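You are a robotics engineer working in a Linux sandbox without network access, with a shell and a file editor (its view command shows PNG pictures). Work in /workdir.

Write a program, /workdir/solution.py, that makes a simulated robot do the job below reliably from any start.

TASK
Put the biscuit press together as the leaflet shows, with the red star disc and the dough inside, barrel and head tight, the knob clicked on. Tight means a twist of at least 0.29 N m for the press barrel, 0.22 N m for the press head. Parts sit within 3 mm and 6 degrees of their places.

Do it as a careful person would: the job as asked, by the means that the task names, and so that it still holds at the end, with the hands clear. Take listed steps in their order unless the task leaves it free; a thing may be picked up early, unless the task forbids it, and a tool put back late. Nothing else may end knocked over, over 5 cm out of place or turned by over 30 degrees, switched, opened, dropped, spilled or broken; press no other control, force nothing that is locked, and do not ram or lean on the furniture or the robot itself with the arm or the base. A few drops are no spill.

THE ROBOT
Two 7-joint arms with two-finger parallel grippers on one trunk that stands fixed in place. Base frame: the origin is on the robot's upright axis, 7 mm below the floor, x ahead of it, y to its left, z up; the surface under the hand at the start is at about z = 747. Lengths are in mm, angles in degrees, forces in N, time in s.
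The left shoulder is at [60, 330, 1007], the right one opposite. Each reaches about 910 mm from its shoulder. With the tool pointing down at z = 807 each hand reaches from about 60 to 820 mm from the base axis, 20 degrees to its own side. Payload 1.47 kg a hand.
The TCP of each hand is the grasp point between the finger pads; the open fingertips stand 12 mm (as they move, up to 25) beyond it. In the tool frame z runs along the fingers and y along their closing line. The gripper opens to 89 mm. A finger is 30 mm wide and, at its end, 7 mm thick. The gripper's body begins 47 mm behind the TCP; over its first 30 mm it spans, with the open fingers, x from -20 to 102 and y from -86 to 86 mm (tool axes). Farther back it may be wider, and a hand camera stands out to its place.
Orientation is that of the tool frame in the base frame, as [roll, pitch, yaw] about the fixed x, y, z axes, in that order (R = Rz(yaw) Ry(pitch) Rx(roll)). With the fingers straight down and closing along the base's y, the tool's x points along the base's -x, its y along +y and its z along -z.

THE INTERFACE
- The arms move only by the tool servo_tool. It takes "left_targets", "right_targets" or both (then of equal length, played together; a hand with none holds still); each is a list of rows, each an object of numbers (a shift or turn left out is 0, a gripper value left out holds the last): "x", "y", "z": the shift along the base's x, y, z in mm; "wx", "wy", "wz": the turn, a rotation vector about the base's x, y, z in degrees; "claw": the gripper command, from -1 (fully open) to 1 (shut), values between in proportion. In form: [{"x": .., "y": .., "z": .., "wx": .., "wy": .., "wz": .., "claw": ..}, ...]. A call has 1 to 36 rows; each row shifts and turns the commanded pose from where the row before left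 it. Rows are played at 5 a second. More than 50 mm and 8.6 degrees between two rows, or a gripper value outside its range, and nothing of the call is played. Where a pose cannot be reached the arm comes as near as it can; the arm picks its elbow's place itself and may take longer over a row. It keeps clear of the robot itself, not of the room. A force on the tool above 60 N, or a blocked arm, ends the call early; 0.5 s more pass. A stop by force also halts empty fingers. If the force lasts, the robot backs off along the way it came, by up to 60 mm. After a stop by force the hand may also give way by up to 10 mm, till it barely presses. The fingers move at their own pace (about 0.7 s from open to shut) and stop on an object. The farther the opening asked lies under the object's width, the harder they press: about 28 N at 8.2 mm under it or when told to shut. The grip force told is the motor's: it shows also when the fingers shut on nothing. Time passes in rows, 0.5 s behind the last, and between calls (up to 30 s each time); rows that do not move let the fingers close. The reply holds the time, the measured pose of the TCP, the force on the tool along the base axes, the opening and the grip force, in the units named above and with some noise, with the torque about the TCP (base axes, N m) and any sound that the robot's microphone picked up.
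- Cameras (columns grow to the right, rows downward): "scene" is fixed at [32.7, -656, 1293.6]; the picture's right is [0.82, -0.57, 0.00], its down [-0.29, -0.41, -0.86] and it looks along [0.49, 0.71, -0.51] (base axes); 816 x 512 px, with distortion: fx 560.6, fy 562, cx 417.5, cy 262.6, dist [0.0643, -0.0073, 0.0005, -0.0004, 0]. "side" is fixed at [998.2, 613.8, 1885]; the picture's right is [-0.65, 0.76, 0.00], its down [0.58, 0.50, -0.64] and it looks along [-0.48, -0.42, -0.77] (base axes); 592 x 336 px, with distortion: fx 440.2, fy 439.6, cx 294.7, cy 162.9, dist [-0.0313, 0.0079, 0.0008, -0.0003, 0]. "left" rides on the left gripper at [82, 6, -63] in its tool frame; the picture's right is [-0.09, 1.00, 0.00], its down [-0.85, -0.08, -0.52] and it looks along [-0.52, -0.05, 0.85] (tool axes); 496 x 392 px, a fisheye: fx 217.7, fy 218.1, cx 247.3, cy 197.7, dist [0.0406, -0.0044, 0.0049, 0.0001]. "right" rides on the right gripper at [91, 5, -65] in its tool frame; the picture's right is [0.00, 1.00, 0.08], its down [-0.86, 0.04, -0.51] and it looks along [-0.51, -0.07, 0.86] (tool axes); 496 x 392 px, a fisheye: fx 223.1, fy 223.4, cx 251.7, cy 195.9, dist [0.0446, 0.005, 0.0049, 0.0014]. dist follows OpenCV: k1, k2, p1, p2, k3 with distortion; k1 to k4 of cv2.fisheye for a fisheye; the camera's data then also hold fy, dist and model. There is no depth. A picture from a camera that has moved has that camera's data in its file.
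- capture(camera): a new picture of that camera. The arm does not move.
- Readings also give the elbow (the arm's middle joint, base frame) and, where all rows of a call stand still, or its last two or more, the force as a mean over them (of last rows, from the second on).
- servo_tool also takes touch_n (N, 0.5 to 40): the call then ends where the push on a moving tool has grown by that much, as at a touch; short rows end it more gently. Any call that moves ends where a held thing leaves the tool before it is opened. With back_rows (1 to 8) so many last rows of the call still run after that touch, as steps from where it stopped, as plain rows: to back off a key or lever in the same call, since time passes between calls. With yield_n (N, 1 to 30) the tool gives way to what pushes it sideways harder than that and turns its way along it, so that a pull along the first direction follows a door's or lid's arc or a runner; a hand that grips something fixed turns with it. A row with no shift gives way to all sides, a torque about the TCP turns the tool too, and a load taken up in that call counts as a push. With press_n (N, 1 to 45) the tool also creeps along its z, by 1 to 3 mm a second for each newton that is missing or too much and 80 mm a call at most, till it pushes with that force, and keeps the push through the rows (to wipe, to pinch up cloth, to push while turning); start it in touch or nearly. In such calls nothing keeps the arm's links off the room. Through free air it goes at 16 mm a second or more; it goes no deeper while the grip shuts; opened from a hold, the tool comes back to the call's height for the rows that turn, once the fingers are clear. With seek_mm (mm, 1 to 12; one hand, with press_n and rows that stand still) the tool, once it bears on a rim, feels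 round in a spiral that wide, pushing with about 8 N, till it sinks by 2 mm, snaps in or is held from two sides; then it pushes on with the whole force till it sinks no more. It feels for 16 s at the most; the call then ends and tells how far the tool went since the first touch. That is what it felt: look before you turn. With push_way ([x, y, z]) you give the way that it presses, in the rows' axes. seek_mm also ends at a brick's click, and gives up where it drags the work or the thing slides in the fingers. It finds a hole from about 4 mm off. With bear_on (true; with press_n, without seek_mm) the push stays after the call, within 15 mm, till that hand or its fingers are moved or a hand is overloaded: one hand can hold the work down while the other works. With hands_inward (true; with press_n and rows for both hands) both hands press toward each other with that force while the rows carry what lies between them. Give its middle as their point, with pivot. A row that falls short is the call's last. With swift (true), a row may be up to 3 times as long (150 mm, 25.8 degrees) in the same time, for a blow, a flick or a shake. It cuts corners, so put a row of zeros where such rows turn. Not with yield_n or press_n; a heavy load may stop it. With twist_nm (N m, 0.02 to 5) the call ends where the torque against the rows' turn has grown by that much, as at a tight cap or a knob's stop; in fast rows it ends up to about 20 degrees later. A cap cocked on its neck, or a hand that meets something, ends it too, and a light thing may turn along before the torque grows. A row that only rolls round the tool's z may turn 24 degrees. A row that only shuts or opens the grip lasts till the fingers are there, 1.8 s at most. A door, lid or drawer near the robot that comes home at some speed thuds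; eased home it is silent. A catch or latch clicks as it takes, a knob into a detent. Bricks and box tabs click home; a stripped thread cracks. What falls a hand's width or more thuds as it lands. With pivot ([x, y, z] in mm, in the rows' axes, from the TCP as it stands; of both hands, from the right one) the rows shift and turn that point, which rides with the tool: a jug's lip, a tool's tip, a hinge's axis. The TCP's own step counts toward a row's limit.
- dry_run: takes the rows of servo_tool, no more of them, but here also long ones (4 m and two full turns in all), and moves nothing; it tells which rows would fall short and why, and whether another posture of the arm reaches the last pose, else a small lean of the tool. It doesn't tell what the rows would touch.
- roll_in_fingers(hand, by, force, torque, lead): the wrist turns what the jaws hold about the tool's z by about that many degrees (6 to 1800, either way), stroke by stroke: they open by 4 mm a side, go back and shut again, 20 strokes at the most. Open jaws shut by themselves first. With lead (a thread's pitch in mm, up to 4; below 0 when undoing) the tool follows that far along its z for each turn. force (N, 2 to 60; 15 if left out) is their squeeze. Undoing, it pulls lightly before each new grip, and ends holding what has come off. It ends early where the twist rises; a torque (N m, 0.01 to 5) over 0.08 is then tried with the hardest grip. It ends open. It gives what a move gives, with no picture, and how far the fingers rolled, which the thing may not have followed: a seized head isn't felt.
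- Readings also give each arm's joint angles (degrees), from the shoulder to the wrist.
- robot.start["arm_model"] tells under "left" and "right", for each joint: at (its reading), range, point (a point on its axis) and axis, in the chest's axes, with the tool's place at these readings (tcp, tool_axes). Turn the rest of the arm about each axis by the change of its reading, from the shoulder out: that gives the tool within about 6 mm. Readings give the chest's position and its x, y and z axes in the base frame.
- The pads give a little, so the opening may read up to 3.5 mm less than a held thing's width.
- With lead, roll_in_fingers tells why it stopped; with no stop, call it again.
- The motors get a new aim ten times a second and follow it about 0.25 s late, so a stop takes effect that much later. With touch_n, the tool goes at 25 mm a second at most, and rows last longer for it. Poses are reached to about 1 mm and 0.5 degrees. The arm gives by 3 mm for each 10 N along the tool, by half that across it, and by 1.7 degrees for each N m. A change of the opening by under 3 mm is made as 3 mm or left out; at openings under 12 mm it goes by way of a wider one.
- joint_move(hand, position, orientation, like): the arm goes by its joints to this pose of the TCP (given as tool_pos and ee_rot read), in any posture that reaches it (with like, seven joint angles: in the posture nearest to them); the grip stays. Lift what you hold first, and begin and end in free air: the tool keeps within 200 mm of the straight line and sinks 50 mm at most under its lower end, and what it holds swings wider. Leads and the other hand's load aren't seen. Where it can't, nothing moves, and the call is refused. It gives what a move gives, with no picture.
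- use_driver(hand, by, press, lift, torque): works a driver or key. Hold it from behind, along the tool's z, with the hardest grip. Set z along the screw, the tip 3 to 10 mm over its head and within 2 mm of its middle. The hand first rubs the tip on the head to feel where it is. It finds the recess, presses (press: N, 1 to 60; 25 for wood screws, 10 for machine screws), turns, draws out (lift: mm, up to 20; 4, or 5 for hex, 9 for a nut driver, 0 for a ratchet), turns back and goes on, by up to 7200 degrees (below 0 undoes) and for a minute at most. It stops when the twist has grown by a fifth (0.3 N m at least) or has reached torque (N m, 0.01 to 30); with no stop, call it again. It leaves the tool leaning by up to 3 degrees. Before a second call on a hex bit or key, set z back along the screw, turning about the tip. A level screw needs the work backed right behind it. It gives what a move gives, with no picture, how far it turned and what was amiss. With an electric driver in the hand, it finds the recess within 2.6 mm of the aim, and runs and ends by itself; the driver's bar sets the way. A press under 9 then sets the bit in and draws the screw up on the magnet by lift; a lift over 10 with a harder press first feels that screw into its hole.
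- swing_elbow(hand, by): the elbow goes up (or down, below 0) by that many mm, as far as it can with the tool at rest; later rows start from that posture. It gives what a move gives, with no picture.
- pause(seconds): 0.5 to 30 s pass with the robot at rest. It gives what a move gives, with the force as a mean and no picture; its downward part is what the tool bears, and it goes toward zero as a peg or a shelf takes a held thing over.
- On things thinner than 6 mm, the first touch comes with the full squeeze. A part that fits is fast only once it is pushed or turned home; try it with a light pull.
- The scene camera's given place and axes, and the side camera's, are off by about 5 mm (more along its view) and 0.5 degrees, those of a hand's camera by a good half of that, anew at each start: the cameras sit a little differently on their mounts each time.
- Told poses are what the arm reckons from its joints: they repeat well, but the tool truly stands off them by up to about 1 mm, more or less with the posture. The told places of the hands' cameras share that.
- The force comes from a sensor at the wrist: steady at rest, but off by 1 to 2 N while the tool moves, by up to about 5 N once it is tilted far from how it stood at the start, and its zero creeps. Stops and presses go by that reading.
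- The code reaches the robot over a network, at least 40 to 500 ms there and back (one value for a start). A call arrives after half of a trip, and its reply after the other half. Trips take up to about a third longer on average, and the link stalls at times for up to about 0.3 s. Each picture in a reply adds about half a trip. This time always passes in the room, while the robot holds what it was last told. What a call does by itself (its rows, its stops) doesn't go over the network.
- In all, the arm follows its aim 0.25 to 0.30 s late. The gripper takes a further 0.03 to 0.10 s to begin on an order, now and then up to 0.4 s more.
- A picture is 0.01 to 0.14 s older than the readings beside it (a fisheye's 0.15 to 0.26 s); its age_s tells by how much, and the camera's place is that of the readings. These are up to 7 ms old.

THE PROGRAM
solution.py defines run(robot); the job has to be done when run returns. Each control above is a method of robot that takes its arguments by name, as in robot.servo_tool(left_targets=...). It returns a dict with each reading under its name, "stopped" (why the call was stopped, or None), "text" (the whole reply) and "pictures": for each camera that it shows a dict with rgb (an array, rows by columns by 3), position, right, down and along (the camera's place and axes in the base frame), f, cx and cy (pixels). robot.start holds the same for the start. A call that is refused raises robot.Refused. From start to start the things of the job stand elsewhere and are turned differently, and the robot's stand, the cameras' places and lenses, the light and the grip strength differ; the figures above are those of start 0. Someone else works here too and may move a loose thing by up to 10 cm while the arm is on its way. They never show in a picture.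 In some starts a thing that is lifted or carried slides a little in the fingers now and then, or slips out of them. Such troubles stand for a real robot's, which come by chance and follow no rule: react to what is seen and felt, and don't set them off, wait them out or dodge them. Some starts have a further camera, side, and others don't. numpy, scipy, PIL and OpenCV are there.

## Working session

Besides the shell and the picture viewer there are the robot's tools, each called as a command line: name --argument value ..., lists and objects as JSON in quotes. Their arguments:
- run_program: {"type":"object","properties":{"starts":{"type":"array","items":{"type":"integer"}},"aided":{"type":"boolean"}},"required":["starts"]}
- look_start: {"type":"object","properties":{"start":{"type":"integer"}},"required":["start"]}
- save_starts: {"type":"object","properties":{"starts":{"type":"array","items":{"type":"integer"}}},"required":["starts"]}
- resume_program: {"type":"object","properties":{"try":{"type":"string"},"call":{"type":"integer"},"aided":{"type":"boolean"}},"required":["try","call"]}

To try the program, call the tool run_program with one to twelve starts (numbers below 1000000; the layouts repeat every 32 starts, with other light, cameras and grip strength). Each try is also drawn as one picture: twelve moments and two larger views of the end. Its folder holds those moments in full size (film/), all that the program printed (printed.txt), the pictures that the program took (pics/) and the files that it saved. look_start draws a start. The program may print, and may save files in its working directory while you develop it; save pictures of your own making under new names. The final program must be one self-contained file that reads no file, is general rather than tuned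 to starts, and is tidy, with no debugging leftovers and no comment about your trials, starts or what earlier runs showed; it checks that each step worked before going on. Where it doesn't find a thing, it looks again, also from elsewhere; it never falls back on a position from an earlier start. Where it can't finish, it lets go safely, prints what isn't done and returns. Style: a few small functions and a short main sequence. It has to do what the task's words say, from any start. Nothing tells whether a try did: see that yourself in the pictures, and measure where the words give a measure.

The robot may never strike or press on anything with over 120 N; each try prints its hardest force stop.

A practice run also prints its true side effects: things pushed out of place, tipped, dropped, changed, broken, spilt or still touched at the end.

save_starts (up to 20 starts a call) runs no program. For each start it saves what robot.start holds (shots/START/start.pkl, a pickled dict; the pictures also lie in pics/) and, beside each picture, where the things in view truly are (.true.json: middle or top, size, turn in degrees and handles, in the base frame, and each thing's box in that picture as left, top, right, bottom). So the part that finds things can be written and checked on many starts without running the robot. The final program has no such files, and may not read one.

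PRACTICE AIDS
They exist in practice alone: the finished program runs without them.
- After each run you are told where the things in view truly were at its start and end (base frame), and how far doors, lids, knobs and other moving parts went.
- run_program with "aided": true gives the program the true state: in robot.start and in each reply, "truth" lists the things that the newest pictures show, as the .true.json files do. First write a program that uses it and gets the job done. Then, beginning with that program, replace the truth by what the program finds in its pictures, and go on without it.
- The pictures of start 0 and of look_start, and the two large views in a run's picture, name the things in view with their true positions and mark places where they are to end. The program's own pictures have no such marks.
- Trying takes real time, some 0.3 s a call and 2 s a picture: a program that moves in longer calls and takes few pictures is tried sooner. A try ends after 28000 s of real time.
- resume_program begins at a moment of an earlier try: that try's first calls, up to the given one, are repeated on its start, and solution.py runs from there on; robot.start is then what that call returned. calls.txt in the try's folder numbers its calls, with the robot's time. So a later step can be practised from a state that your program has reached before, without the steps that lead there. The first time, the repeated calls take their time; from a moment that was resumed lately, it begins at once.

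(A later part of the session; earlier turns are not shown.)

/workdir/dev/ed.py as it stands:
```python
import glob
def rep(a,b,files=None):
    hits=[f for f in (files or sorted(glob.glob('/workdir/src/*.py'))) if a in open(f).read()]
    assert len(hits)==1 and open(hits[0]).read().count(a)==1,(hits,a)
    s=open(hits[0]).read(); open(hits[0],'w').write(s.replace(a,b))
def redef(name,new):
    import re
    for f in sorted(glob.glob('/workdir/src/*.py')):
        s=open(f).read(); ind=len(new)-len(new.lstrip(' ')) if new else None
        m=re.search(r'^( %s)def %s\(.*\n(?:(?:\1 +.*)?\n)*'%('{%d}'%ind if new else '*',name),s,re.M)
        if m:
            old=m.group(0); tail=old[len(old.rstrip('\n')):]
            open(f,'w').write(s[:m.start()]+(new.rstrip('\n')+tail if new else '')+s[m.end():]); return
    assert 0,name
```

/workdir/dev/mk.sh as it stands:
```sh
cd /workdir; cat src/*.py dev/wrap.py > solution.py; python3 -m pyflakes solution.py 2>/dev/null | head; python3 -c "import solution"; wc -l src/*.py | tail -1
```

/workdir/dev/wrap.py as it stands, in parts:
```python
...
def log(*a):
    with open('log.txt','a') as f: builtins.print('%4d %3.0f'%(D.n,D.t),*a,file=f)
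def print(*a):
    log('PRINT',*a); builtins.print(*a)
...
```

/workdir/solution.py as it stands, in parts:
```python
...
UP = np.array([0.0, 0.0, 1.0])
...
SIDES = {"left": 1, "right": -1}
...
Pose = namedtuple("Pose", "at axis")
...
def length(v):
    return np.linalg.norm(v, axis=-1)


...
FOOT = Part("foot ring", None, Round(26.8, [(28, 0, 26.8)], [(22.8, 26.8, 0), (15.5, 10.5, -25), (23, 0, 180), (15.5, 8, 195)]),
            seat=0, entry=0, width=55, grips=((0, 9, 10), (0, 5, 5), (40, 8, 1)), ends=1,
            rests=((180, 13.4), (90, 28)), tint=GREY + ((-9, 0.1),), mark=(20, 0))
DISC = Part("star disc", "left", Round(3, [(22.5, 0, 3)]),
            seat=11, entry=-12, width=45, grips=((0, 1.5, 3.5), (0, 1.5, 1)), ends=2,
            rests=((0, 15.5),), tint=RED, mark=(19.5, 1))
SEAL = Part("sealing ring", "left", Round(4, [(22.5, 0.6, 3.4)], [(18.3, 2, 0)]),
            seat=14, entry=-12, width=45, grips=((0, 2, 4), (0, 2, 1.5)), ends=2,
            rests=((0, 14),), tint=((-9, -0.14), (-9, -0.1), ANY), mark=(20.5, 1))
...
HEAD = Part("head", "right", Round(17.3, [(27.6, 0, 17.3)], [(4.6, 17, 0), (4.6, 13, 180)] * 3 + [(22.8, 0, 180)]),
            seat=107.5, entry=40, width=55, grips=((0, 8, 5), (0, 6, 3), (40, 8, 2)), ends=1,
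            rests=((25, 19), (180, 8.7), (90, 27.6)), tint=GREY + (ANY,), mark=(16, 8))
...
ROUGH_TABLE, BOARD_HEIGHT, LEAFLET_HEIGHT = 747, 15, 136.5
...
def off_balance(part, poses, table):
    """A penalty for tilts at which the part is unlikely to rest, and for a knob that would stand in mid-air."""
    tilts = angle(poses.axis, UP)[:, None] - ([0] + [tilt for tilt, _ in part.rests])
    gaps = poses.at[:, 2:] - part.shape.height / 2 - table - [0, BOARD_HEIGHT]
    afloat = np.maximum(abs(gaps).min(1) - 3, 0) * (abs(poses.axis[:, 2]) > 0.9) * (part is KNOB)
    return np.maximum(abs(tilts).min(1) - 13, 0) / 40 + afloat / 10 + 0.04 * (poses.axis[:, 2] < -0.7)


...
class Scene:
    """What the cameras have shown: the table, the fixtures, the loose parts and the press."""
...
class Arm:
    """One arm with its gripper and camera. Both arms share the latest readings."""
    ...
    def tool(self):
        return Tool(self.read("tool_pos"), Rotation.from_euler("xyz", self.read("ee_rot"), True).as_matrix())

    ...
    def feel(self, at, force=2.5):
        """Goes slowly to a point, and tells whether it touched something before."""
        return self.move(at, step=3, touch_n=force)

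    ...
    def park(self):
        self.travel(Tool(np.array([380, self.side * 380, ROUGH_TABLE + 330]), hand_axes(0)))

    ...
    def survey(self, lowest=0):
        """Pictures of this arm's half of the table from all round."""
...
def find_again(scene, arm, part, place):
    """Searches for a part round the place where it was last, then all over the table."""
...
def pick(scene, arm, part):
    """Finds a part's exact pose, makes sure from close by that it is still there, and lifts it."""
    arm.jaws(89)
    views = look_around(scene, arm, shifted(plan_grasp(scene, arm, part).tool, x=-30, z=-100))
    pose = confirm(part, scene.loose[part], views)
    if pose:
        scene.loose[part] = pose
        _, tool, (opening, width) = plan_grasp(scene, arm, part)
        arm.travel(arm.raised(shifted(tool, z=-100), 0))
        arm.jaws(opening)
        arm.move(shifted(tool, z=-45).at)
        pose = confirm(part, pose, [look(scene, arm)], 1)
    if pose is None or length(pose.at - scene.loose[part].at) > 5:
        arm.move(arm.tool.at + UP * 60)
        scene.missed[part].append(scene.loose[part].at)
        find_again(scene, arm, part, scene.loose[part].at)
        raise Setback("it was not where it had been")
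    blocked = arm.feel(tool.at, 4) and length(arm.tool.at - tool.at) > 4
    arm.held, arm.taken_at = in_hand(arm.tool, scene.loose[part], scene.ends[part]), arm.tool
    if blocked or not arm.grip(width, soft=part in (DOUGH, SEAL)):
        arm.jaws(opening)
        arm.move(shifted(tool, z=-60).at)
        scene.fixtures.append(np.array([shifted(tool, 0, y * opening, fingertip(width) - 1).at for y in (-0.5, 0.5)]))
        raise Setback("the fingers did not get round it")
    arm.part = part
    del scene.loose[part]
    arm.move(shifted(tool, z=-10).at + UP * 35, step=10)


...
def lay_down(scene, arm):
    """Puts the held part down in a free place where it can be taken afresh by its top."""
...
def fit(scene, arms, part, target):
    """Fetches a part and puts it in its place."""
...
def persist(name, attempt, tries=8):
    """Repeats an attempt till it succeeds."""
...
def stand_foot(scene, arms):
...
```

```bash
cd /workdir; cat > dev/lg.sh <<'E'
# lg.sh run from-pattern to-pattern
awk "/$2/{p=1} p{print} p&&/$3/{exit}" /workdir/runs/$1/log.txt | grep -v "genexpr" | sed "s/\(right\|left\) hand out of reach, approached as far as the arm can/OOR/; s/  */ /g; s/\[ /[/g; s/choose //" | cut -c1-${4:-165}
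E
sh dev/lg.sh 063_start81 "pick head" "grip True" ; grep "  head" runs/063_start81/log.txt | head -1;  echo; sh dev/lg.sh 063_start96 "pick sealing" "pick barrel" | grep -v "press hover\|press is_seated"
```

```text
 422 717 see pick head s 0.62 oc 0.00 d [-3.7 2. -3.6] err [263.8 -54.2 0.6] tilt 68/29
 422 717 plan_grasp cost 15.8 [558.8 -421.8 770.4] x [0.9 -0.1 -0.5] z [-0.5 0. -0.9] [71.5 55.5] gaps [-0.1 12.1 22.6]
 429 730 UNSEEN pick head s 0.00 oc 0.10 d [0. 0. 0.] err [263.8 -54.2 0.6] tilt 68/29
 447 755 SEARCH head 4 0.56 [552.9 -431.7 757.8] [267.9 -64.7 5.8] tilt 99/29
 447 755 PRINT set the head on: it was not where it had been
 447 755 plan_grasp cost 0.7 [551. -431.8 775.6] x [-1. -0. -0.1] z [0.1 0. -1. ] [71.8 55.8] gaps [5.3 20.3 25. ]
 455 772 see pick head s 0.60 oc 0.00 d [-6.8 6.8 -0.4] err [261.1 -57.9 5.4] tilt 72/29
 455 772 plan_grasp cost 14.0 [557.4 -425.4 774.5] x [0.8 -0. -0.5] z [-0.5 0. -0.8] [71.5 55.5] gaps [1.5 16. 20.5]
 458 781 servo right [604.1, -426.4, 952.2] F [-0.1, 0.0, -0.7] {'OOR': 'row 3 (row 3: the arm is stretched; short by 8.0 mm and 0.0 degrees)'}
 462 785 UNSEEN pick head s 0.05 oc 0.12 d [0. 0. 0.] err [261.1 -57.9 5.4] tilt 72/29
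 480 810 SEARCH head 4 0.51 [381.4 -469.8 760.9] [96.4 -102.8 8.9] tilt 92/29
 480 810 PRINT set the head on: it was not where it had been
 480 810 plan_grasp cost 3.6 [381.2 -486.1 773.2] x [0. 0.6 0.8] z [0. 0.8 -0.6] [71.5 55.5] gaps [15.4 15.9 30. ]
 488 826 see pick head s 0.39 oc 0.08 d [3.1 2.9 -3.1] err [99.6 -99.9 5.7] tilt 121/29
 488 826 plan_grasp cost 0.3 [384.6 -471.9 774.9] x [-0. 1. 0.3] z [-0. 0.3 -1. ] [71.8 55.8] gaps [8.8 17.7 30. ]
 495 837 UNSEEN pick head s -0.08 oc 0.00 d [0. 0. 0.] err [99.6 -99.9 5.7] tilt 121/29
 513 866 SEARCH head 4 0.55 [339.4 -470.7 755. ] [54.4 -103.7 3. ] tilt 103/29
 513 866 PRINT set the head on: it was not where it had been
 513 866 plan_grasp cost 1.6 [339.5 -470.2 772.8] x [-0. 1. -0.] z [-0. -0. -1.] [71.8 55.8] gaps [3.6 18.6 30. ]
 521 881 see pick head s 0.94 oc 0.00 d [5.3 3.2 -0.2] err [59.8 -100.4 2.8] tilt 74/29
 521 881 plan_grasp cost 4.0 [344.9 -479.3 771.5] x [-0. 0.8 0.6] z [-0. 0.6 -0.8] [71.5 55.5] gaps [10. 13. 30.]
 528 891 UNSEEN pick head s 0.14 oc 0.00 d [0. 0. 0.] err [59.8 -100.4 2.8] tilt 74/29
 546 918 SEARCH head 4 0.69 [285.5 -366.4 752.9] [0.5 0.6 0.9] tilt 29/29
 546 918 PRINT set the head on: it was not where it had been
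 546 918 plan_grasp cost 6.0 [288.9 -366.4 773.1] x [1. 0. -0.2] z [-0.2 -0. -1. ] [71.5 55.5] gaps [2. 16.8 30. ]
 553 931 see pick head s 0.79 oc 0.00 d [-0.4 0.2 -0.6] err [0.1 0.8 0.3] tilt 29/29
 553 931 plan_grasp cost 6.7 [288.6 -366.2 772.5] x [1. -0. -0.2] z [-0.2 0. -1. ] [71.5 55.5] gaps [1.2 16.1 30. ]
 559 938 see pick head s 0.94 oc 0.00 d [-0.5 -0.5 -0. ] err [-0.4 0.3 0.3] tilt 29/29
 560 943 feel False short [0.7 -0.7 -0.9]
 561 945 grip True 55.5 54.8 27.9
  54  84     head [ 552.5 -423.2  756.2] [267.5 -56.2   4.2] tilt 96/29

 135 221 see pick sealing ring s 1.17 oc 0.00 d [0.3 0.2 -0.2] err [-0.3 -0.7 0.6] tilt 0/0
 135 221 plan_grasp cost -0.4 [472.7 384.3 796.1] x [0.3 1. 0. ] z [0. 0. -1.] [61. 45.] gaps [10.4 18.3 22. ]
 141 228 see pick sealing ring s 1.04 oc 0.00 d [-0.2 -0.2 0. ] err [-0.6 -0.9 0.6] tilt 0/0
 142 232 feel False short [0.5 0.5 0.6]
 144 236 grip True 45.0 44.4 18.9
 145 238 hover cost -0.5 [424.7 -0.1 796.1] x [0.3 1. 0. ] z [0. 0. -1.] [57.4] gaps [27.4 30. 30. ]
 146 242 servo left [379.4, 41.6, 827.1] F [0.4, -0.4, -0.5] row 15 (left hand): the held thing left the tool 
 151 248 PRINT the sealing ring: it slipped from the fingers
 161 265 feel True short [-0.3 -0. 3.9]
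 162 266 colour sealing ring oc 1.54 [101. 29. -174.] err [31.5 -88.6 14.2] 0
 177 283 SEARCH sealing ring 4 1.00 [392.3 88. 750.3] [-0.7 -0. 1.3] tilt 2/0
 177 283 PRINT put the sealing ring in: it was not in its place
 177 283 plan_grasp cost 4.4 [392.2 88.8 772.3] x [-0.1 1. -0. ] z [0. -0. -1.] [61. 45.] gaps [1.1 30. 30. ]
 185 294 see pick sealing ring s 1.15 oc 0.00 d [0.2 -0.1 0.1] err [-0.6 -0.1 1.5] tilt 0/0
 185 294 plan_grasp cost 3.7 [392.4 87.9 772.5] x [0.3 1. 0. ] z [0. 0. -1.] [61. 45.] gaps [1.8 30. 30. ]
 192 303 see pick sealing ring s 1.07 oc 0.00 d [-0.1 -1.1 -1.5] err [-0.6 -1.2 -0.1] tilt 0/0
 193 307 feel False short [0.6 -0.5 -0.2]
 195 311 grip True 45.0 42.0 0.8
 196 313 hover cost -0.5 [424.4 -0.9 797.8] x [0.3 1. 0. ] z [0. 0. -1.] [54.7] gaps [28.6 30. 30. ]
 206 323 UNSEEN check_hold sealing ring s -0.15 oc 0.54 d [0. 0. 0.] err [32.6 -89. 52.1] tilt 0/0
 211 330 PRINT the sealing ring: it slipped from the fingers
 221 346 feel True short [-0.1 -0.5 4. ]
 222 348 colour sealing ring oc 1.59 [105. 30. -177.] err [32.6 -89.8 14.2] 0
 237 365 SEARCH sealing ring 4 0.96 [391.5 88.5 750.8] [-0.5 -0.5 1.8] tilt 5/0
 237 365 PRINT put the sealing ring in: it was not in its place
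 237 365 plan_grasp cost 4.8 [391.8 90.4 772.7] x [0.1 1. -0.1] z [-0. -0.1 -1. ] [61. 45.] gaps [0.7 30. 30. ]
 245 376 see pick sealing ring s 1.10 oc 0.00 d [-0.1 0.2 -0.7] err [-0.6 -0.4 1. ] tilt 0/0
 245 376 plan_grasp cost 4.1 [391.4 88.6 772. ] x [0.3 1. 0. ] z [0. 0. -1.] [61. 45.] gaps [1.3 30. 30. ]
 251 383 see pick sealing ring s 1.08 oc 0.00 d [-0. -0.8 -1.1] err [-0.6 -1.2 -0.1] tilt 0/0
 252 387 feel False short [0.2 0.5 0.9]
 258 396 grip False 45.0 41.7 0.3
 260 399 PRINT put the sealing ring in: the fingers did not get round it
 261 400 plan_grasp cost 4.4 [391.4 88.6 772. ] x [1. 0.3 0. ] z [0. 0. -1.] [61. 45.] gaps [1.3 11.4 21.5]
 269 410 see pick sealing ring s 1.09 oc 0.00 d [-1.6 -0.1 -0.4] err [-1.2 0.5 0.7] tilt 0/0
 269 410 plan_grasp cost 4.9 [389.8 88.5 771.7] x [1. 0.3 0. ] z [0. 0. -1.] [61. 45.] gaps [1. 9.8 21.2]
 274 416 see pick sealing ring s 1.04 oc 0.00 d [0. -0.4 -0.4] err [-1.2 0.1 0.3] tilt 0/0
 275 420 feel False short [0.8 -0.3 0. ]
 276 422 servo left [391.3, 87.6, 774.4] F [0.0, 0.2, 0.8] row 2 (left hand): the held thing left the tool 
 281 430 grip False 45.0 40.8 0.7
 283 432 PRINT put the sealing ring in: the fingers did not get round it
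 284 434 plan_grasp cost 5.1 [389.8 88.5 771.7] x [-0.5 0.9 0. ] z [0. 0. -1.] [61. 45.] gaps [1. 5.9 14.6]
 292 445 see pick sealing ring s 1.11 oc 0.00 d [-0.2 4.5 0.5] err [-0.4 0. 1.2] tilt 0/0
 292 445 plan_grasp cost 5.1 [389.6 93. 772.2] x [0.7 -0.7 0. ] z [0. 0. -1.] [61. 45.] gaps [1.5 7. 10.3]
 299 456 see pick sealing ring s 0.97 oc 0.00 d [-1.7 0.4 -1.2] err [-2.1 0.4 -0. ] tilt 0/0
 300 460 feel False short [1. -0. -0.6]
 303 465 grip True 45.0 41.1 0.8
 304 467 hover cost -0.5 [424.8 -0.1 797.4] x [0.3 1. 0. ] z [0. 0. -1.] [53.8] gaps [28. 30. 30.]
 314 480 UNSEEN check_hold sealing ring s -0.20 oc 0.48 d [0. 0. 0.] err [34.2 -93.1 51.9] tilt 0/0
 319 487 PRINT the sealing ring: it slipped from the fingers
 329 504 feel True short [0.2 -1. 3.9]
 330 505 colour sealing ring oc 1.55 [104. 27. -175.] err [33.6 -93.8 14.2] 0
 345 523 SEARCH sealing ring 4 0.98 [391. 93.1 750.9] [-0. 0.1 1.9] tilt 4/0
 345 523 PRINT put the sealing ring in: it was not in its place
 345 523 plan_grasp cost 6.0 [390.6 94.4 772.9] x [-0.6 0.8 -0.1] z [0. -0.1 -1. ] [61. 45.] gaps [0.9 4. 16.2]
 353 534 see pick sealing ring s 1.09 oc 0.00 d [-0. 0.2 -0.5] err [-0.1 0.3 1.4] tilt 0/0
 353 534 plan_grasp cost 4.7 [390.9 93.3 772.5] x [0.7 -0.7 0. ] z [0. 0. -1.] [61. 45.] gaps [1.8 7.8 11.5]
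 361 547 see pick sealing ring s 0.97 oc 0.00 d [-1.3 0.8 -1.2] err [-1.4 1.1 0.2] tilt 0/0
 362 551 feel False short [0.1 -0.3 0.3]
 368 561 grip False 45.0 41.1 0.1
 370 563 PRINT put the sealing ring in: the fingers did not get round it
 371 565 plan_grasp cost 7.7 [390.9 93.3 772.5] x [0.7 -0.7 0. ] z [0. 0. -1.] [61. 45.] gaps [1. 1.8 7.8]
 378 572 see pick sealing ring s 1.09 oc 0.00 d [-4.4 -4.4 0.1] err [-1.4 -0.1 1.5] tilt 0/0
 378 572 plan_grasp cost 8.9 [386.6 88.9 772.5] x [1. 0.3 0. ] z [0. 0. -1.] [61. 45.] gaps [-0.2 1.8 8.7]
 385 581 see pick sealing ring s 1.01 oc 0.00 d [-0.3 -0.4 -0.8] err [-1.7 -0.5 0.7] tilt 0/0
 386 585 feel False short [-0.7 -0.2 -0.4]
 388 589 grip True 45.0 41.1 1.0
 389 591 hover cost -0.5 [424.4 -1.5 797.6] x [0.3 1. 0. ] z [0. 0. -1.] [53.8] gaps [28.2 30. 30. ]
 398 601 see check_hold sealing ring s 0.52 oc 0.41 d [3.2 12.3 -10. ] err [40.1 -77.2 41.5] tilt 6/0
 401 607 feel True short [0.2 1.2 9.7] held err [38. -88.1 18.9] 0
 414 627 feel True short [0.3 -1. 4.2]
 415 628 colour sealing ring oc 1.59 [106. 28. -175.] err [38. -89.8 14.2] 0
 430 646 SEARCH sealing ring 4 0.95 [386.8 88.8 750.4] [-0.2 -0.2 1.4] tilt 2/0
 430 646 PRINT put the sealing ring in: it was not in its place
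 430 646 plan_grasp cost 10.6 [386.6 89.5 772.4] x [-0.3 0.9 -0. ] z [0. -0. -1.] [61. 45.] gaps [0.3 1.2 1.8]
 438 657 see pick sealing ring s 1.12 oc 0.00 d [0.3 0.3 -0.2] err [0.1 0.1 1.2] tilt 0/0
 438 657 plan_grasp cost 9.4 [387.1 89.1 772.2] x [1. 0.3 0. ] z [0. 0. -1.] [61. 45.] gaps [-0.3 1.5 8.8]
 445 667 see pick sealing ring s 1.03 oc 0.00 d [-0.6 -0.4 -0.7] err [-0.5 -0.3 0.5] tilt 0/0
 446 671 feel False short [0.3 0. -0.7]
 448 675 grip True 45.0 44.4 18.7
 449 677 hover cost -0.5 [425. -0.6 797.3] x [0.3 1. -0. ] z [-0. -0. -1.] [57.4] gaps [28.6 30. 30. ]
 459 689 see check_hold sealing ring s 1.00 oc 0.00 d [-0. -2.6 -3.4] err [-0.1 -2.1 -2. ] tilt 0/0
 461 693 feel True short [0.7 -1.2 15.5] held err [-1.4 -2.7 -2.4] 1
 473 713 feel True short [0.4 0.1 4. ]
 474 714 colour sealing ring oc 0.00 [-50. -41. -9.] err [-1. -1. 0.2] 0
 475 716 plan_grasp cost 0.6 [533.1 259.7 781. ] x [0.7 0.2 0.6] z [0.6 0.2 -0.8] [61. 45.] gaps [6.1 11.9 29.8]
 483 726 see pick barrel s 1.10 oc 0.00 d [0.2 0.2 -0.2] err [-0.2 -0.5 -0.3] tilt 90/90
```

```bash
cd /workdir && sh dev/lg.sh 063_start99 "is_seated collar" "pick knob"; echo; sh dev/lg.sh 063_start84 "SEARCH star" "hover" | grep "grip\|feel\|SEARCH\|plan"; echo; sh dev/lg.sh 063_start116 "pick knob" "is_seated knob" | grep -v "press\|OOR"
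```

```text
 648 1121 see is_seated collar s 0.49 oc 0.00 d [-0.7 -0.1 2.2] err [-0. -0.4 -0.7] tilt 0/0
 656 1132 press take_top 2 0.30 d [0.4 -0.8] err [0. -1.] rod [0. -1.] 0
 659 1136 press take_top 1 0.25 d [-2.4 0.1] err [-2.4 -0.9] rod [0. -1.] 0
 661 1141 feel False short [0.2 0.1 -0.2]
 662 1142 grip True 8.2 8.4 27.8
 662 1142 hold_rod cost -1.0 [524.3 -10.2 886.7] x [-0. 0.2 -1. ] z [0.2 -1. -0.2] [30] gaps [30. 30. 30.]
 669 1156 feel False short [0.4 0.1 -0.8]
 670 1157 grip False 8.2 19.6 27.7
 675 1167 feel False short [0.5 -0.4 0. ]
 677 1170 PRINT hold the rod: the fingers did not get round it
 684 1178 press take_top 2 0.28 d [0.1 0.3] err [0.1 -0.7] rod [0. -1.] 0
 687 1181 press take_top 1 0.25 d [-0. -0.4] err [0.1 -1.1] rod [0. -1.] 0
 689 1186 feel False short [0. -0. -0.3]
 690 1188 grip True 8.2 8.4 27.8
 690 1188 hold_rod cost -1.0 [524.4 -9.8 886.7] x [-0. 0.2 -1. ] z [0.2 -1. -0.2] [30] gaps [30. 30. 30.]
 695 1197 feel False short [-0.3 0.2 0. ]
 696 1199 grip True 8.2 8.1 27.9
 699 1203 plan_grasp cost -0.3 [513. -170.1 783.1] x [0.8 -0.6 -0.1] z [-0.1 0. -1. ] [52.1 36.1] gaps [9. 24.6 30. ]
 707 1214 see pick knob s 0.73 oc 0.00 d [0.3 -0.7 1.3] err [-0.1 0.2 -0.3] tilt 0/0

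 128 270 SEARCH star disc 4 1.05 [376.9 17.8 743. ] [-0.1 0.8 -1. ] tilt 2/0
 128 270 plan_grasp cost 6.4 [376.2 17.6 765.6] x [1. 0.3 0. ] z [0. 0. -1.] [60.1 44.1] gaps [0.1 6.4 30. ]
 136 283 plan_grasp cost 6.0 [376.7 17.7 765.2] x [1. 0. 0.] z [0. 0. -1.] [60.1 44.1] gaps [0.2 11.9 30. ]
 143 298 feel False short [-0.3 -0.1 0.1]
 144 300 grip False 44.1 0.0 22.0
 147 306 plan_grasp cost 7.6 [376.7 17.7 765.2] x [0.7 -0.7 0. ] z [0. 0. -1.] [60.1 44.1] gaps [0.2 3.9 6.2]
 155 318 plan_grasp cost 8.6 [377.2 15.7 765.4] x [0.7 -0.7 0. ] z [0. 0. -1.] [60.1 44.1] gaps [0.5 2.2 4.5]
 161 331 feel False short [0.2 -0.2 0.2]
 162 333 grip False 44.1 0.0 22.1
 165 339 plan_grasp cost 11.6 [377.2 15.7 765.4] x [0.7 -0.7 0. ] z [0. 0. -1.] [60.1 44.1] gaps [0.5 1. 2.2]
 171 347 plan_grasp cost 12.7 [383.6 22.2 764.7] x [0.7 -0.7 0. ] z [0. 0. -1.] [60.1 44.1] gaps [-0.2 1.1 2.2]
 177 359 feel False short [-0.2 0.1 -0.1]
 178 362 grip True 44.1 43.7 27.8

 657 1091 see pick knob s 0.90 oc 0.00 d [-0.1 -1.3 1.4] err [1.4 -1.1 1.4] tilt 64/60
 657 1091 plan_grasp cost 3.4 [598.6 -299.8 774.6] x [-0. 0.7 0.7] z [-0. 0.7 -0.7] [53.2 37.2] gaps [5.4 24. 30. ]
 663 1098 see pick knob s 0.85 oc 0.00 d [-0.5 0.4 0.5] err [0.9 -0.7 2. ] tilt 60/60
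 664 1103 feel False short [0.6 -0.9 -0.5]
 665 1104 grip True 37.2 37.3 27.9
 666 1106 hover cost -0.7 [430.1 -3.6 984.7] x [0.2 -0.9 -0.3] z [-0.1 0.3 -1. ] [50.3] gaps [30. 30. 30.]
 676 1123 see check_hold knob s 0.64 oc 0.00 d [0.6 -2.7 2.2] err [0.9 -4.3 3.1] tilt 0/6
 677 1126 feel True short [-0.4 0.2 17.7] held err [1.1 -1.3 1.5] 6
 679 1129 feel True short [-0.2 -0.7 17.7] held err [0.7 -1.2 1.5] 6
 681 1132 feel True short [0.3 0.8 17.8] held err [0.5 -1.5 1.6] 5
 683 1135 feel True short [-0.4 -0.6 17.4] held err [0.4 -0.9 1.2] 5
 685 1138 feel True short [0.2 -0. 17.3] held err [0.3 -1.5 1.1] 5
 687 1142 feel True short [-0.2 -0.2 17.2] held err [0.6 -0.9 1. ] 5
 689 1145 feel True short [0. 0.3 17.2] held err [1.2 -1.4 1. ] 5
 691 1148 feel True short [-0.1 0.1 17.4] held err [0.7 -1. 1.2] 5
 693 1151 feel True short [-0.6 -0. 17.7] held err [0.6 -0.9 1.5] 5
 695 1154 feel True short [0.5 0. 17.6] held err [0.6 -1.1 1.4] 5
 697 1157 feel True short [0.3 -0.1 17.2] held err [1.2 -0.9 1. ] 5
 699 1160 feel True short [-0.1 -0.2 17.1] held err [1.1 -1. 0.9] 5
 701 1163 feel True short [-0.1 0.2 16.9] held err [0.7 -0.9 0.7] 5
 703 1166 feel True short [0.3 -0.2 15.2] held err [0.1 -1.1 1. ] 5
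 705 1169 feel True short [-0.1 -0.2 17.5] held err [1. -1.4 1.3] 5
 709 1196 feel True short [0.2 -0.1 10.2] held err [0.1 -2.3 0.6] 4
 711 1199 PRINT set the knob on: it did not go in
 712 1200 plan_grasp cost -0.5 [500.2 -316.3 780.7] x [0.3 -1. -0. ] z [-0. -0. -1.] [53.2 37.2] gaps [14.5 30. 30. ]
 719 1209 see pick knob s 0.90 oc 0.00 d [1.2 2.7 -1.5] err [1.3 -0.6 0.2] tilt 0/0
 719 1209 plan_grasp cost -0.5 [501.3 -313.6 779.2] x [0.3 -1. 0. ] z [0. 0. -1.] [53.2 37.2] gaps [13.1 29.5 30. ]
 725 1216 see pick knob s 0.85 oc 0.00 d [-0.3 -0.2 0.2] err [1. -0.8 0.4] tilt 0/0
 726 1221 feel False short [-0.2 -0. -0.6]
 727 1223 grip True 37.2 37.6 27.7
 728 1224 hover cost -0.5 [428.4 1.6 982. ] x [0.3 -1. 0. ] z [0. 0. -1.] [50.6] gaps [30. 30. 30.]
 737 1237 see check_hold knob s 0.63 oc 0.00 d [0.2 -0.3 -0.1] err [0.3 -0.6 0.6] tilt 0/0
 738 1241 feel True short [0.5 0.2 7.1] held err [0.2 0. -0.1] 0
 747 1252 see is_seated knob s 0.82 oc 0.00 d [0.3 -0.6 2. ] err [-0.3 0.4 -0.2] tilt 0/0
```

```bash
cd /workdir/dev && cat > p15.py <<'E'
from ed import *
rep('''    return np.maximum(abs(tilts).min(1) - 13, 0) / 40 + afloat / 10 + 0.04 * (poses.axis[:, 2] < -0.7)
''','''    on_rim = (abs(poses.axis[:, 2]) < 0.7) * (part in (FOOT, HEAD))
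    return np.maximum(abs(tilts).min(1) - 13, 0) / 40 + afloat / 10 + 0.2 * on_rim + 0.04 * (poses.axis[:, 2] < -0.7)
''')
rep('''    blocked = arm.feel(tool.at, 4) and length(arm.tool.at - tool.at) > 4
''','''    lies_flat = part in (DISC, SEAL) and pose.at[2] < scene.table + BOARD_HEIGHT + 8
    blocked = arm.feel(tool.at - UP * 8 * lies_flat, 4) and (tool.at - arm.tool.at) @ tool.axes[:, 2] > 4
''')
E
python p15.py; cat > b8.py <<'E'

def _run(robot):
    readings = dict(robot.start)
    arms = {hand: Arm(robot, hand, readings) for hand in SIDES}
    left, right = arms.values()
    left.other, right.other = right, left
    right.park()
    scene = Scene(left.survey() + right.survey())
    persist('foot', lambda: stand_foot(scene, arms))
    for part in DISC, SEAL:
        for k in range(4):
            log('=====', part.name, k)
            try:
                pick(scene, left, part); lay_down(scene, left)
            except Slipped as e:
                print(e); scene.loose[part] = Pose(left.tool.at, UP); find_again(scene, left, part, left.tool.at)
            except Setback as e: print(e)
        persist(part.name, lambda: fit(scene, arms, part, FOOT))
E
cd .. && cat src/*.py dev/wrap.py dev/b8.py > solution.py && python -c "import solution"
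```

```text
(no output)
```

run_program --starts '[97,100]' --aided true

```text
start 97: the program ran to its end; ended at 665 s after 321 calls; force stops 0; side effects: none; picture: runs/064_start97/film.png
truly, at the start (base frame, mm): press foot ring middle [342.0, 7.0, 757.0], turned 102.0 degrees; star disc middle [352.0, 344.0, 774.0], turned 83.0 degrees; sealing ring middle [420.0, 288.0, 772.0], turned -69.0 degrees; dough log middle [502.0, 389.0, 785.0], turned 2.0 degrees; plunger middle [446.0, -152.0, 794.0], turned 179.0 degrees; stop collar middle [326.0, -323.0, 767.0], turned -93.0 degrees; press barrel middle [552.0, 281.0, 781.0], turned 69.0 degrees; press head middle [516.0, -382.0, 768.0], turned -145.0 degrees; plunger knob middle [325.0, -249.0, 773.0], turned 32.0 degrees; diamond disc middle [343.0, 288.0, 774.0], turned -96.0 degrees; plunger stand middle [426.0, -313.0, 756.0], turned -95.0 degrees; biscuit press leaflet middle [739.0, -30.0, 877.0], turned -79.0 degrees; disc stand middle [435.0, 335.0, 758.0], turned -96.0 degrees; flower disc middle [355.0, 400.0, 774.0], turned -96.0 degrees
truly, at the end (base frame, mm): press foot ring middle [342.0, 7.0, 757.0], turned 102.0 degrees; star disc middle [343.0, 8.0, 757.0], turned 146.0 degrees; sealing ring middle [343.0, 7.0, 760.0], turned -26.0 degrees; dough log middle [502.0, 389.0, 785.0], turned 2.0 degrees; plunger middle [446.0, -152.0, 794.0], turned 179.0 degrees; stop collar middle [326.0, -323.0, 767.0], turned -93.0 degrees; press barrel middle [552.0, 281.0, 781.0], turned 69.0 degrees; press head middle [516.0, -382.0, 768.0], turned -145.0 degrees; plunger knob middle [325.0, -249.0, 773.0], turned 32.0 degrees; diamond disc middle [343.0, 288.0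, 774.0], turned -96.0 degrees; plunger stand middle [426.0, -313.0, 756.0], turned -95.0 degrees; disc stand middle [435.0, 335.0, 758.0], turned -96.0 degrees; biscuit press leaflet middle [739.0, -30.0, 877.0], turned -79.0 degrees; flower disc middle [355.0, 400.0, 774.0], turned -96.0 degrees

start 100: the program ran to its end; ended at 786 s after 344 calls; force stops 0; side effects: none; picture: runs/064_start100/film.png
truly, at the start (base frame, mm): press foot ring middle [463.0, 168.0, 759.0], turned -94.0 degrees; star disc middle [318.0, 374.0, 776.0], turned 64.0 degrees; sealing ring middle [406.0, 326.0, 774.0], turned -100.0 degrees; dough log middle [572.0, 278.0, 773.0], turned -72.0 degrees; plunger middle [545.0, -180.0, 813.0], turned -115.0 degrees; stop collar middle [547.0, -67.0, 754.0], turned 37.0 degrees; press barrel middle [365.0, 505.0, 777.0], turned 96.0 degrees; press head middle [330.0, -276.0, 767.0], turned 29.0 degrees; plunger knob middle [482.0, -161.0, 776.0], turned -92.0 degrees; plunger stand middle [469.0, -217.0, 759.0], turned -89.0 degrees; flower disc middle [318.0, 430.0, 776.0], turned -88.0 degrees; disc stand middle [405.0, 377.0, 760.0], turned -88.0 degrees; diamond disc middle [323.0, 316.0, 776.0], turned -88.0 degrees; biscuit press leaflet middle [748.0, 47.0, 879.0], turned -92.0 degrees
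truly, at the end (base frame, mm): press foot ring middle [437.0, -1.0, 759.0], turned -94.0 degrees; star disc middle [437.0, -1.0, 759.0], turned -20.0 degrees; sealing ring middle [436.0, 0.0, 762.0], turned 177.0 degrees; dough log middle [572.0, 278.0, 773.0], turned -72.0 degrees; plunger middle [545.0, -180.0, 813.0], turned -115.0 degrees; stop collar middle [547.0, -67.0, 754.0], turned 37.0 degrees; press barrel middle [361.0, 505.0, 777.0], turned 143.0 degrees; press head middle [330.0, -276.0, 767.0], turned 29.0 degrees; plunger knob middle [482.0, -161.0, 776.0], turned -92.0 degrees; plunger stand middle [469.0, -217.0, 759.0], turned -89.0 degrees; biscuit press leaflet middle [748.0, 47.0, 879.0], turned -92.0 degrees; diamond disc middle [323.0, 316.0, 776.0], turned -88.0 degrees; disc stand middle [405.0, 377.0, 760.0], turned -88.0 degrees
```

```bash
cd /workdir && grep -h -B1 "grip" runs/064_start*/log.txt | grep -v "^--" | sed 's/  */ /g' | paste - - | cut -c1-110; sh dev/mk.sh
```

```text
 70 165 feel False short [ 0.1 -0.2 0.5]	 71 167 grip True 55.5 55.2 27.6
 98 219 feel False short [ 0.7 -0.3 0.7]	 99 221 grip True 45.5 44.9 27.8
 122 278 feel True short [1. 0.1 6.2]	 123 280 grip True 45.5 44.9 27.3
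 143 328 feel True short [0.9 0.3 6.3]	 144 330 grip True 45.5 44.9 28.1
 164 378 feel True short [ 0.2 -0.2 6. ]	 165 381 grip True 45.5 44.0 27.7
 185 428 feel True short [0.4 0. 6.6]	 186 430 grip True 45.5 44.9 27.5
 227 512 feel False short [ 0.7 -0.5 0.5]	 229 518 grip True 45.5 44.4 16.7
 249 566 feel True short [ 0.1 -0.7 4.2]	 251 571 grip True 45.5 44.9 17.9
 271 619 feel True short [ 0.6 -0.4 4.7]	 273 624 grip True 45.5 44.9 17.9
 295 675 feel True short [0.4 0.3 5. ]	 297 681 grip True 45.5 44.0 16.5
 317 729 feel True short [ 0.6 -0.5 4.6]	 319 734 grip True 45.5 44.9 18.3
 77 155 feel False short [ 0.2 -0.3 0. ]	 78 157 grip True 44.1 43.1 27.8
 98 202 feel True short [-0.1 -0.6 6.8]	 99 204 grip True 44.1 43.6 27.3
 120 249 feel True short [0.6 0.1 7. ]	 121 251 grip True 44.1 43.6 28.1
 141 296 feel True short [0.8 0.3 6.8]	 142 298 grip True 44.1 43.1 27.7
 161 341 feel True short [-0.1 -0. 6.9]	 162 343 grip True 44.1 43.6 27.4
 205 415 feel False short [-0.3 -0.5 -0.4]	 207 420 grip True 44.1 43.6 18.3
 228 470 feel True short [1. 0.2 4.9]	 230 474 grip True 44.1 43.1 18.0
 249 517 feel True short [ 0.7 -0.2 5.4]	 251 522 grip True 44.1 43.6 16.4
 272 568 feel True short [ 0.2 -0.5 5.3]	 274 573 grip True 44.1 43.6 16.3
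 294 618 feel True short [0.8 0.5 4.7]	 296 622 grip True 44.1 43.1 17.9
 1433 total
```

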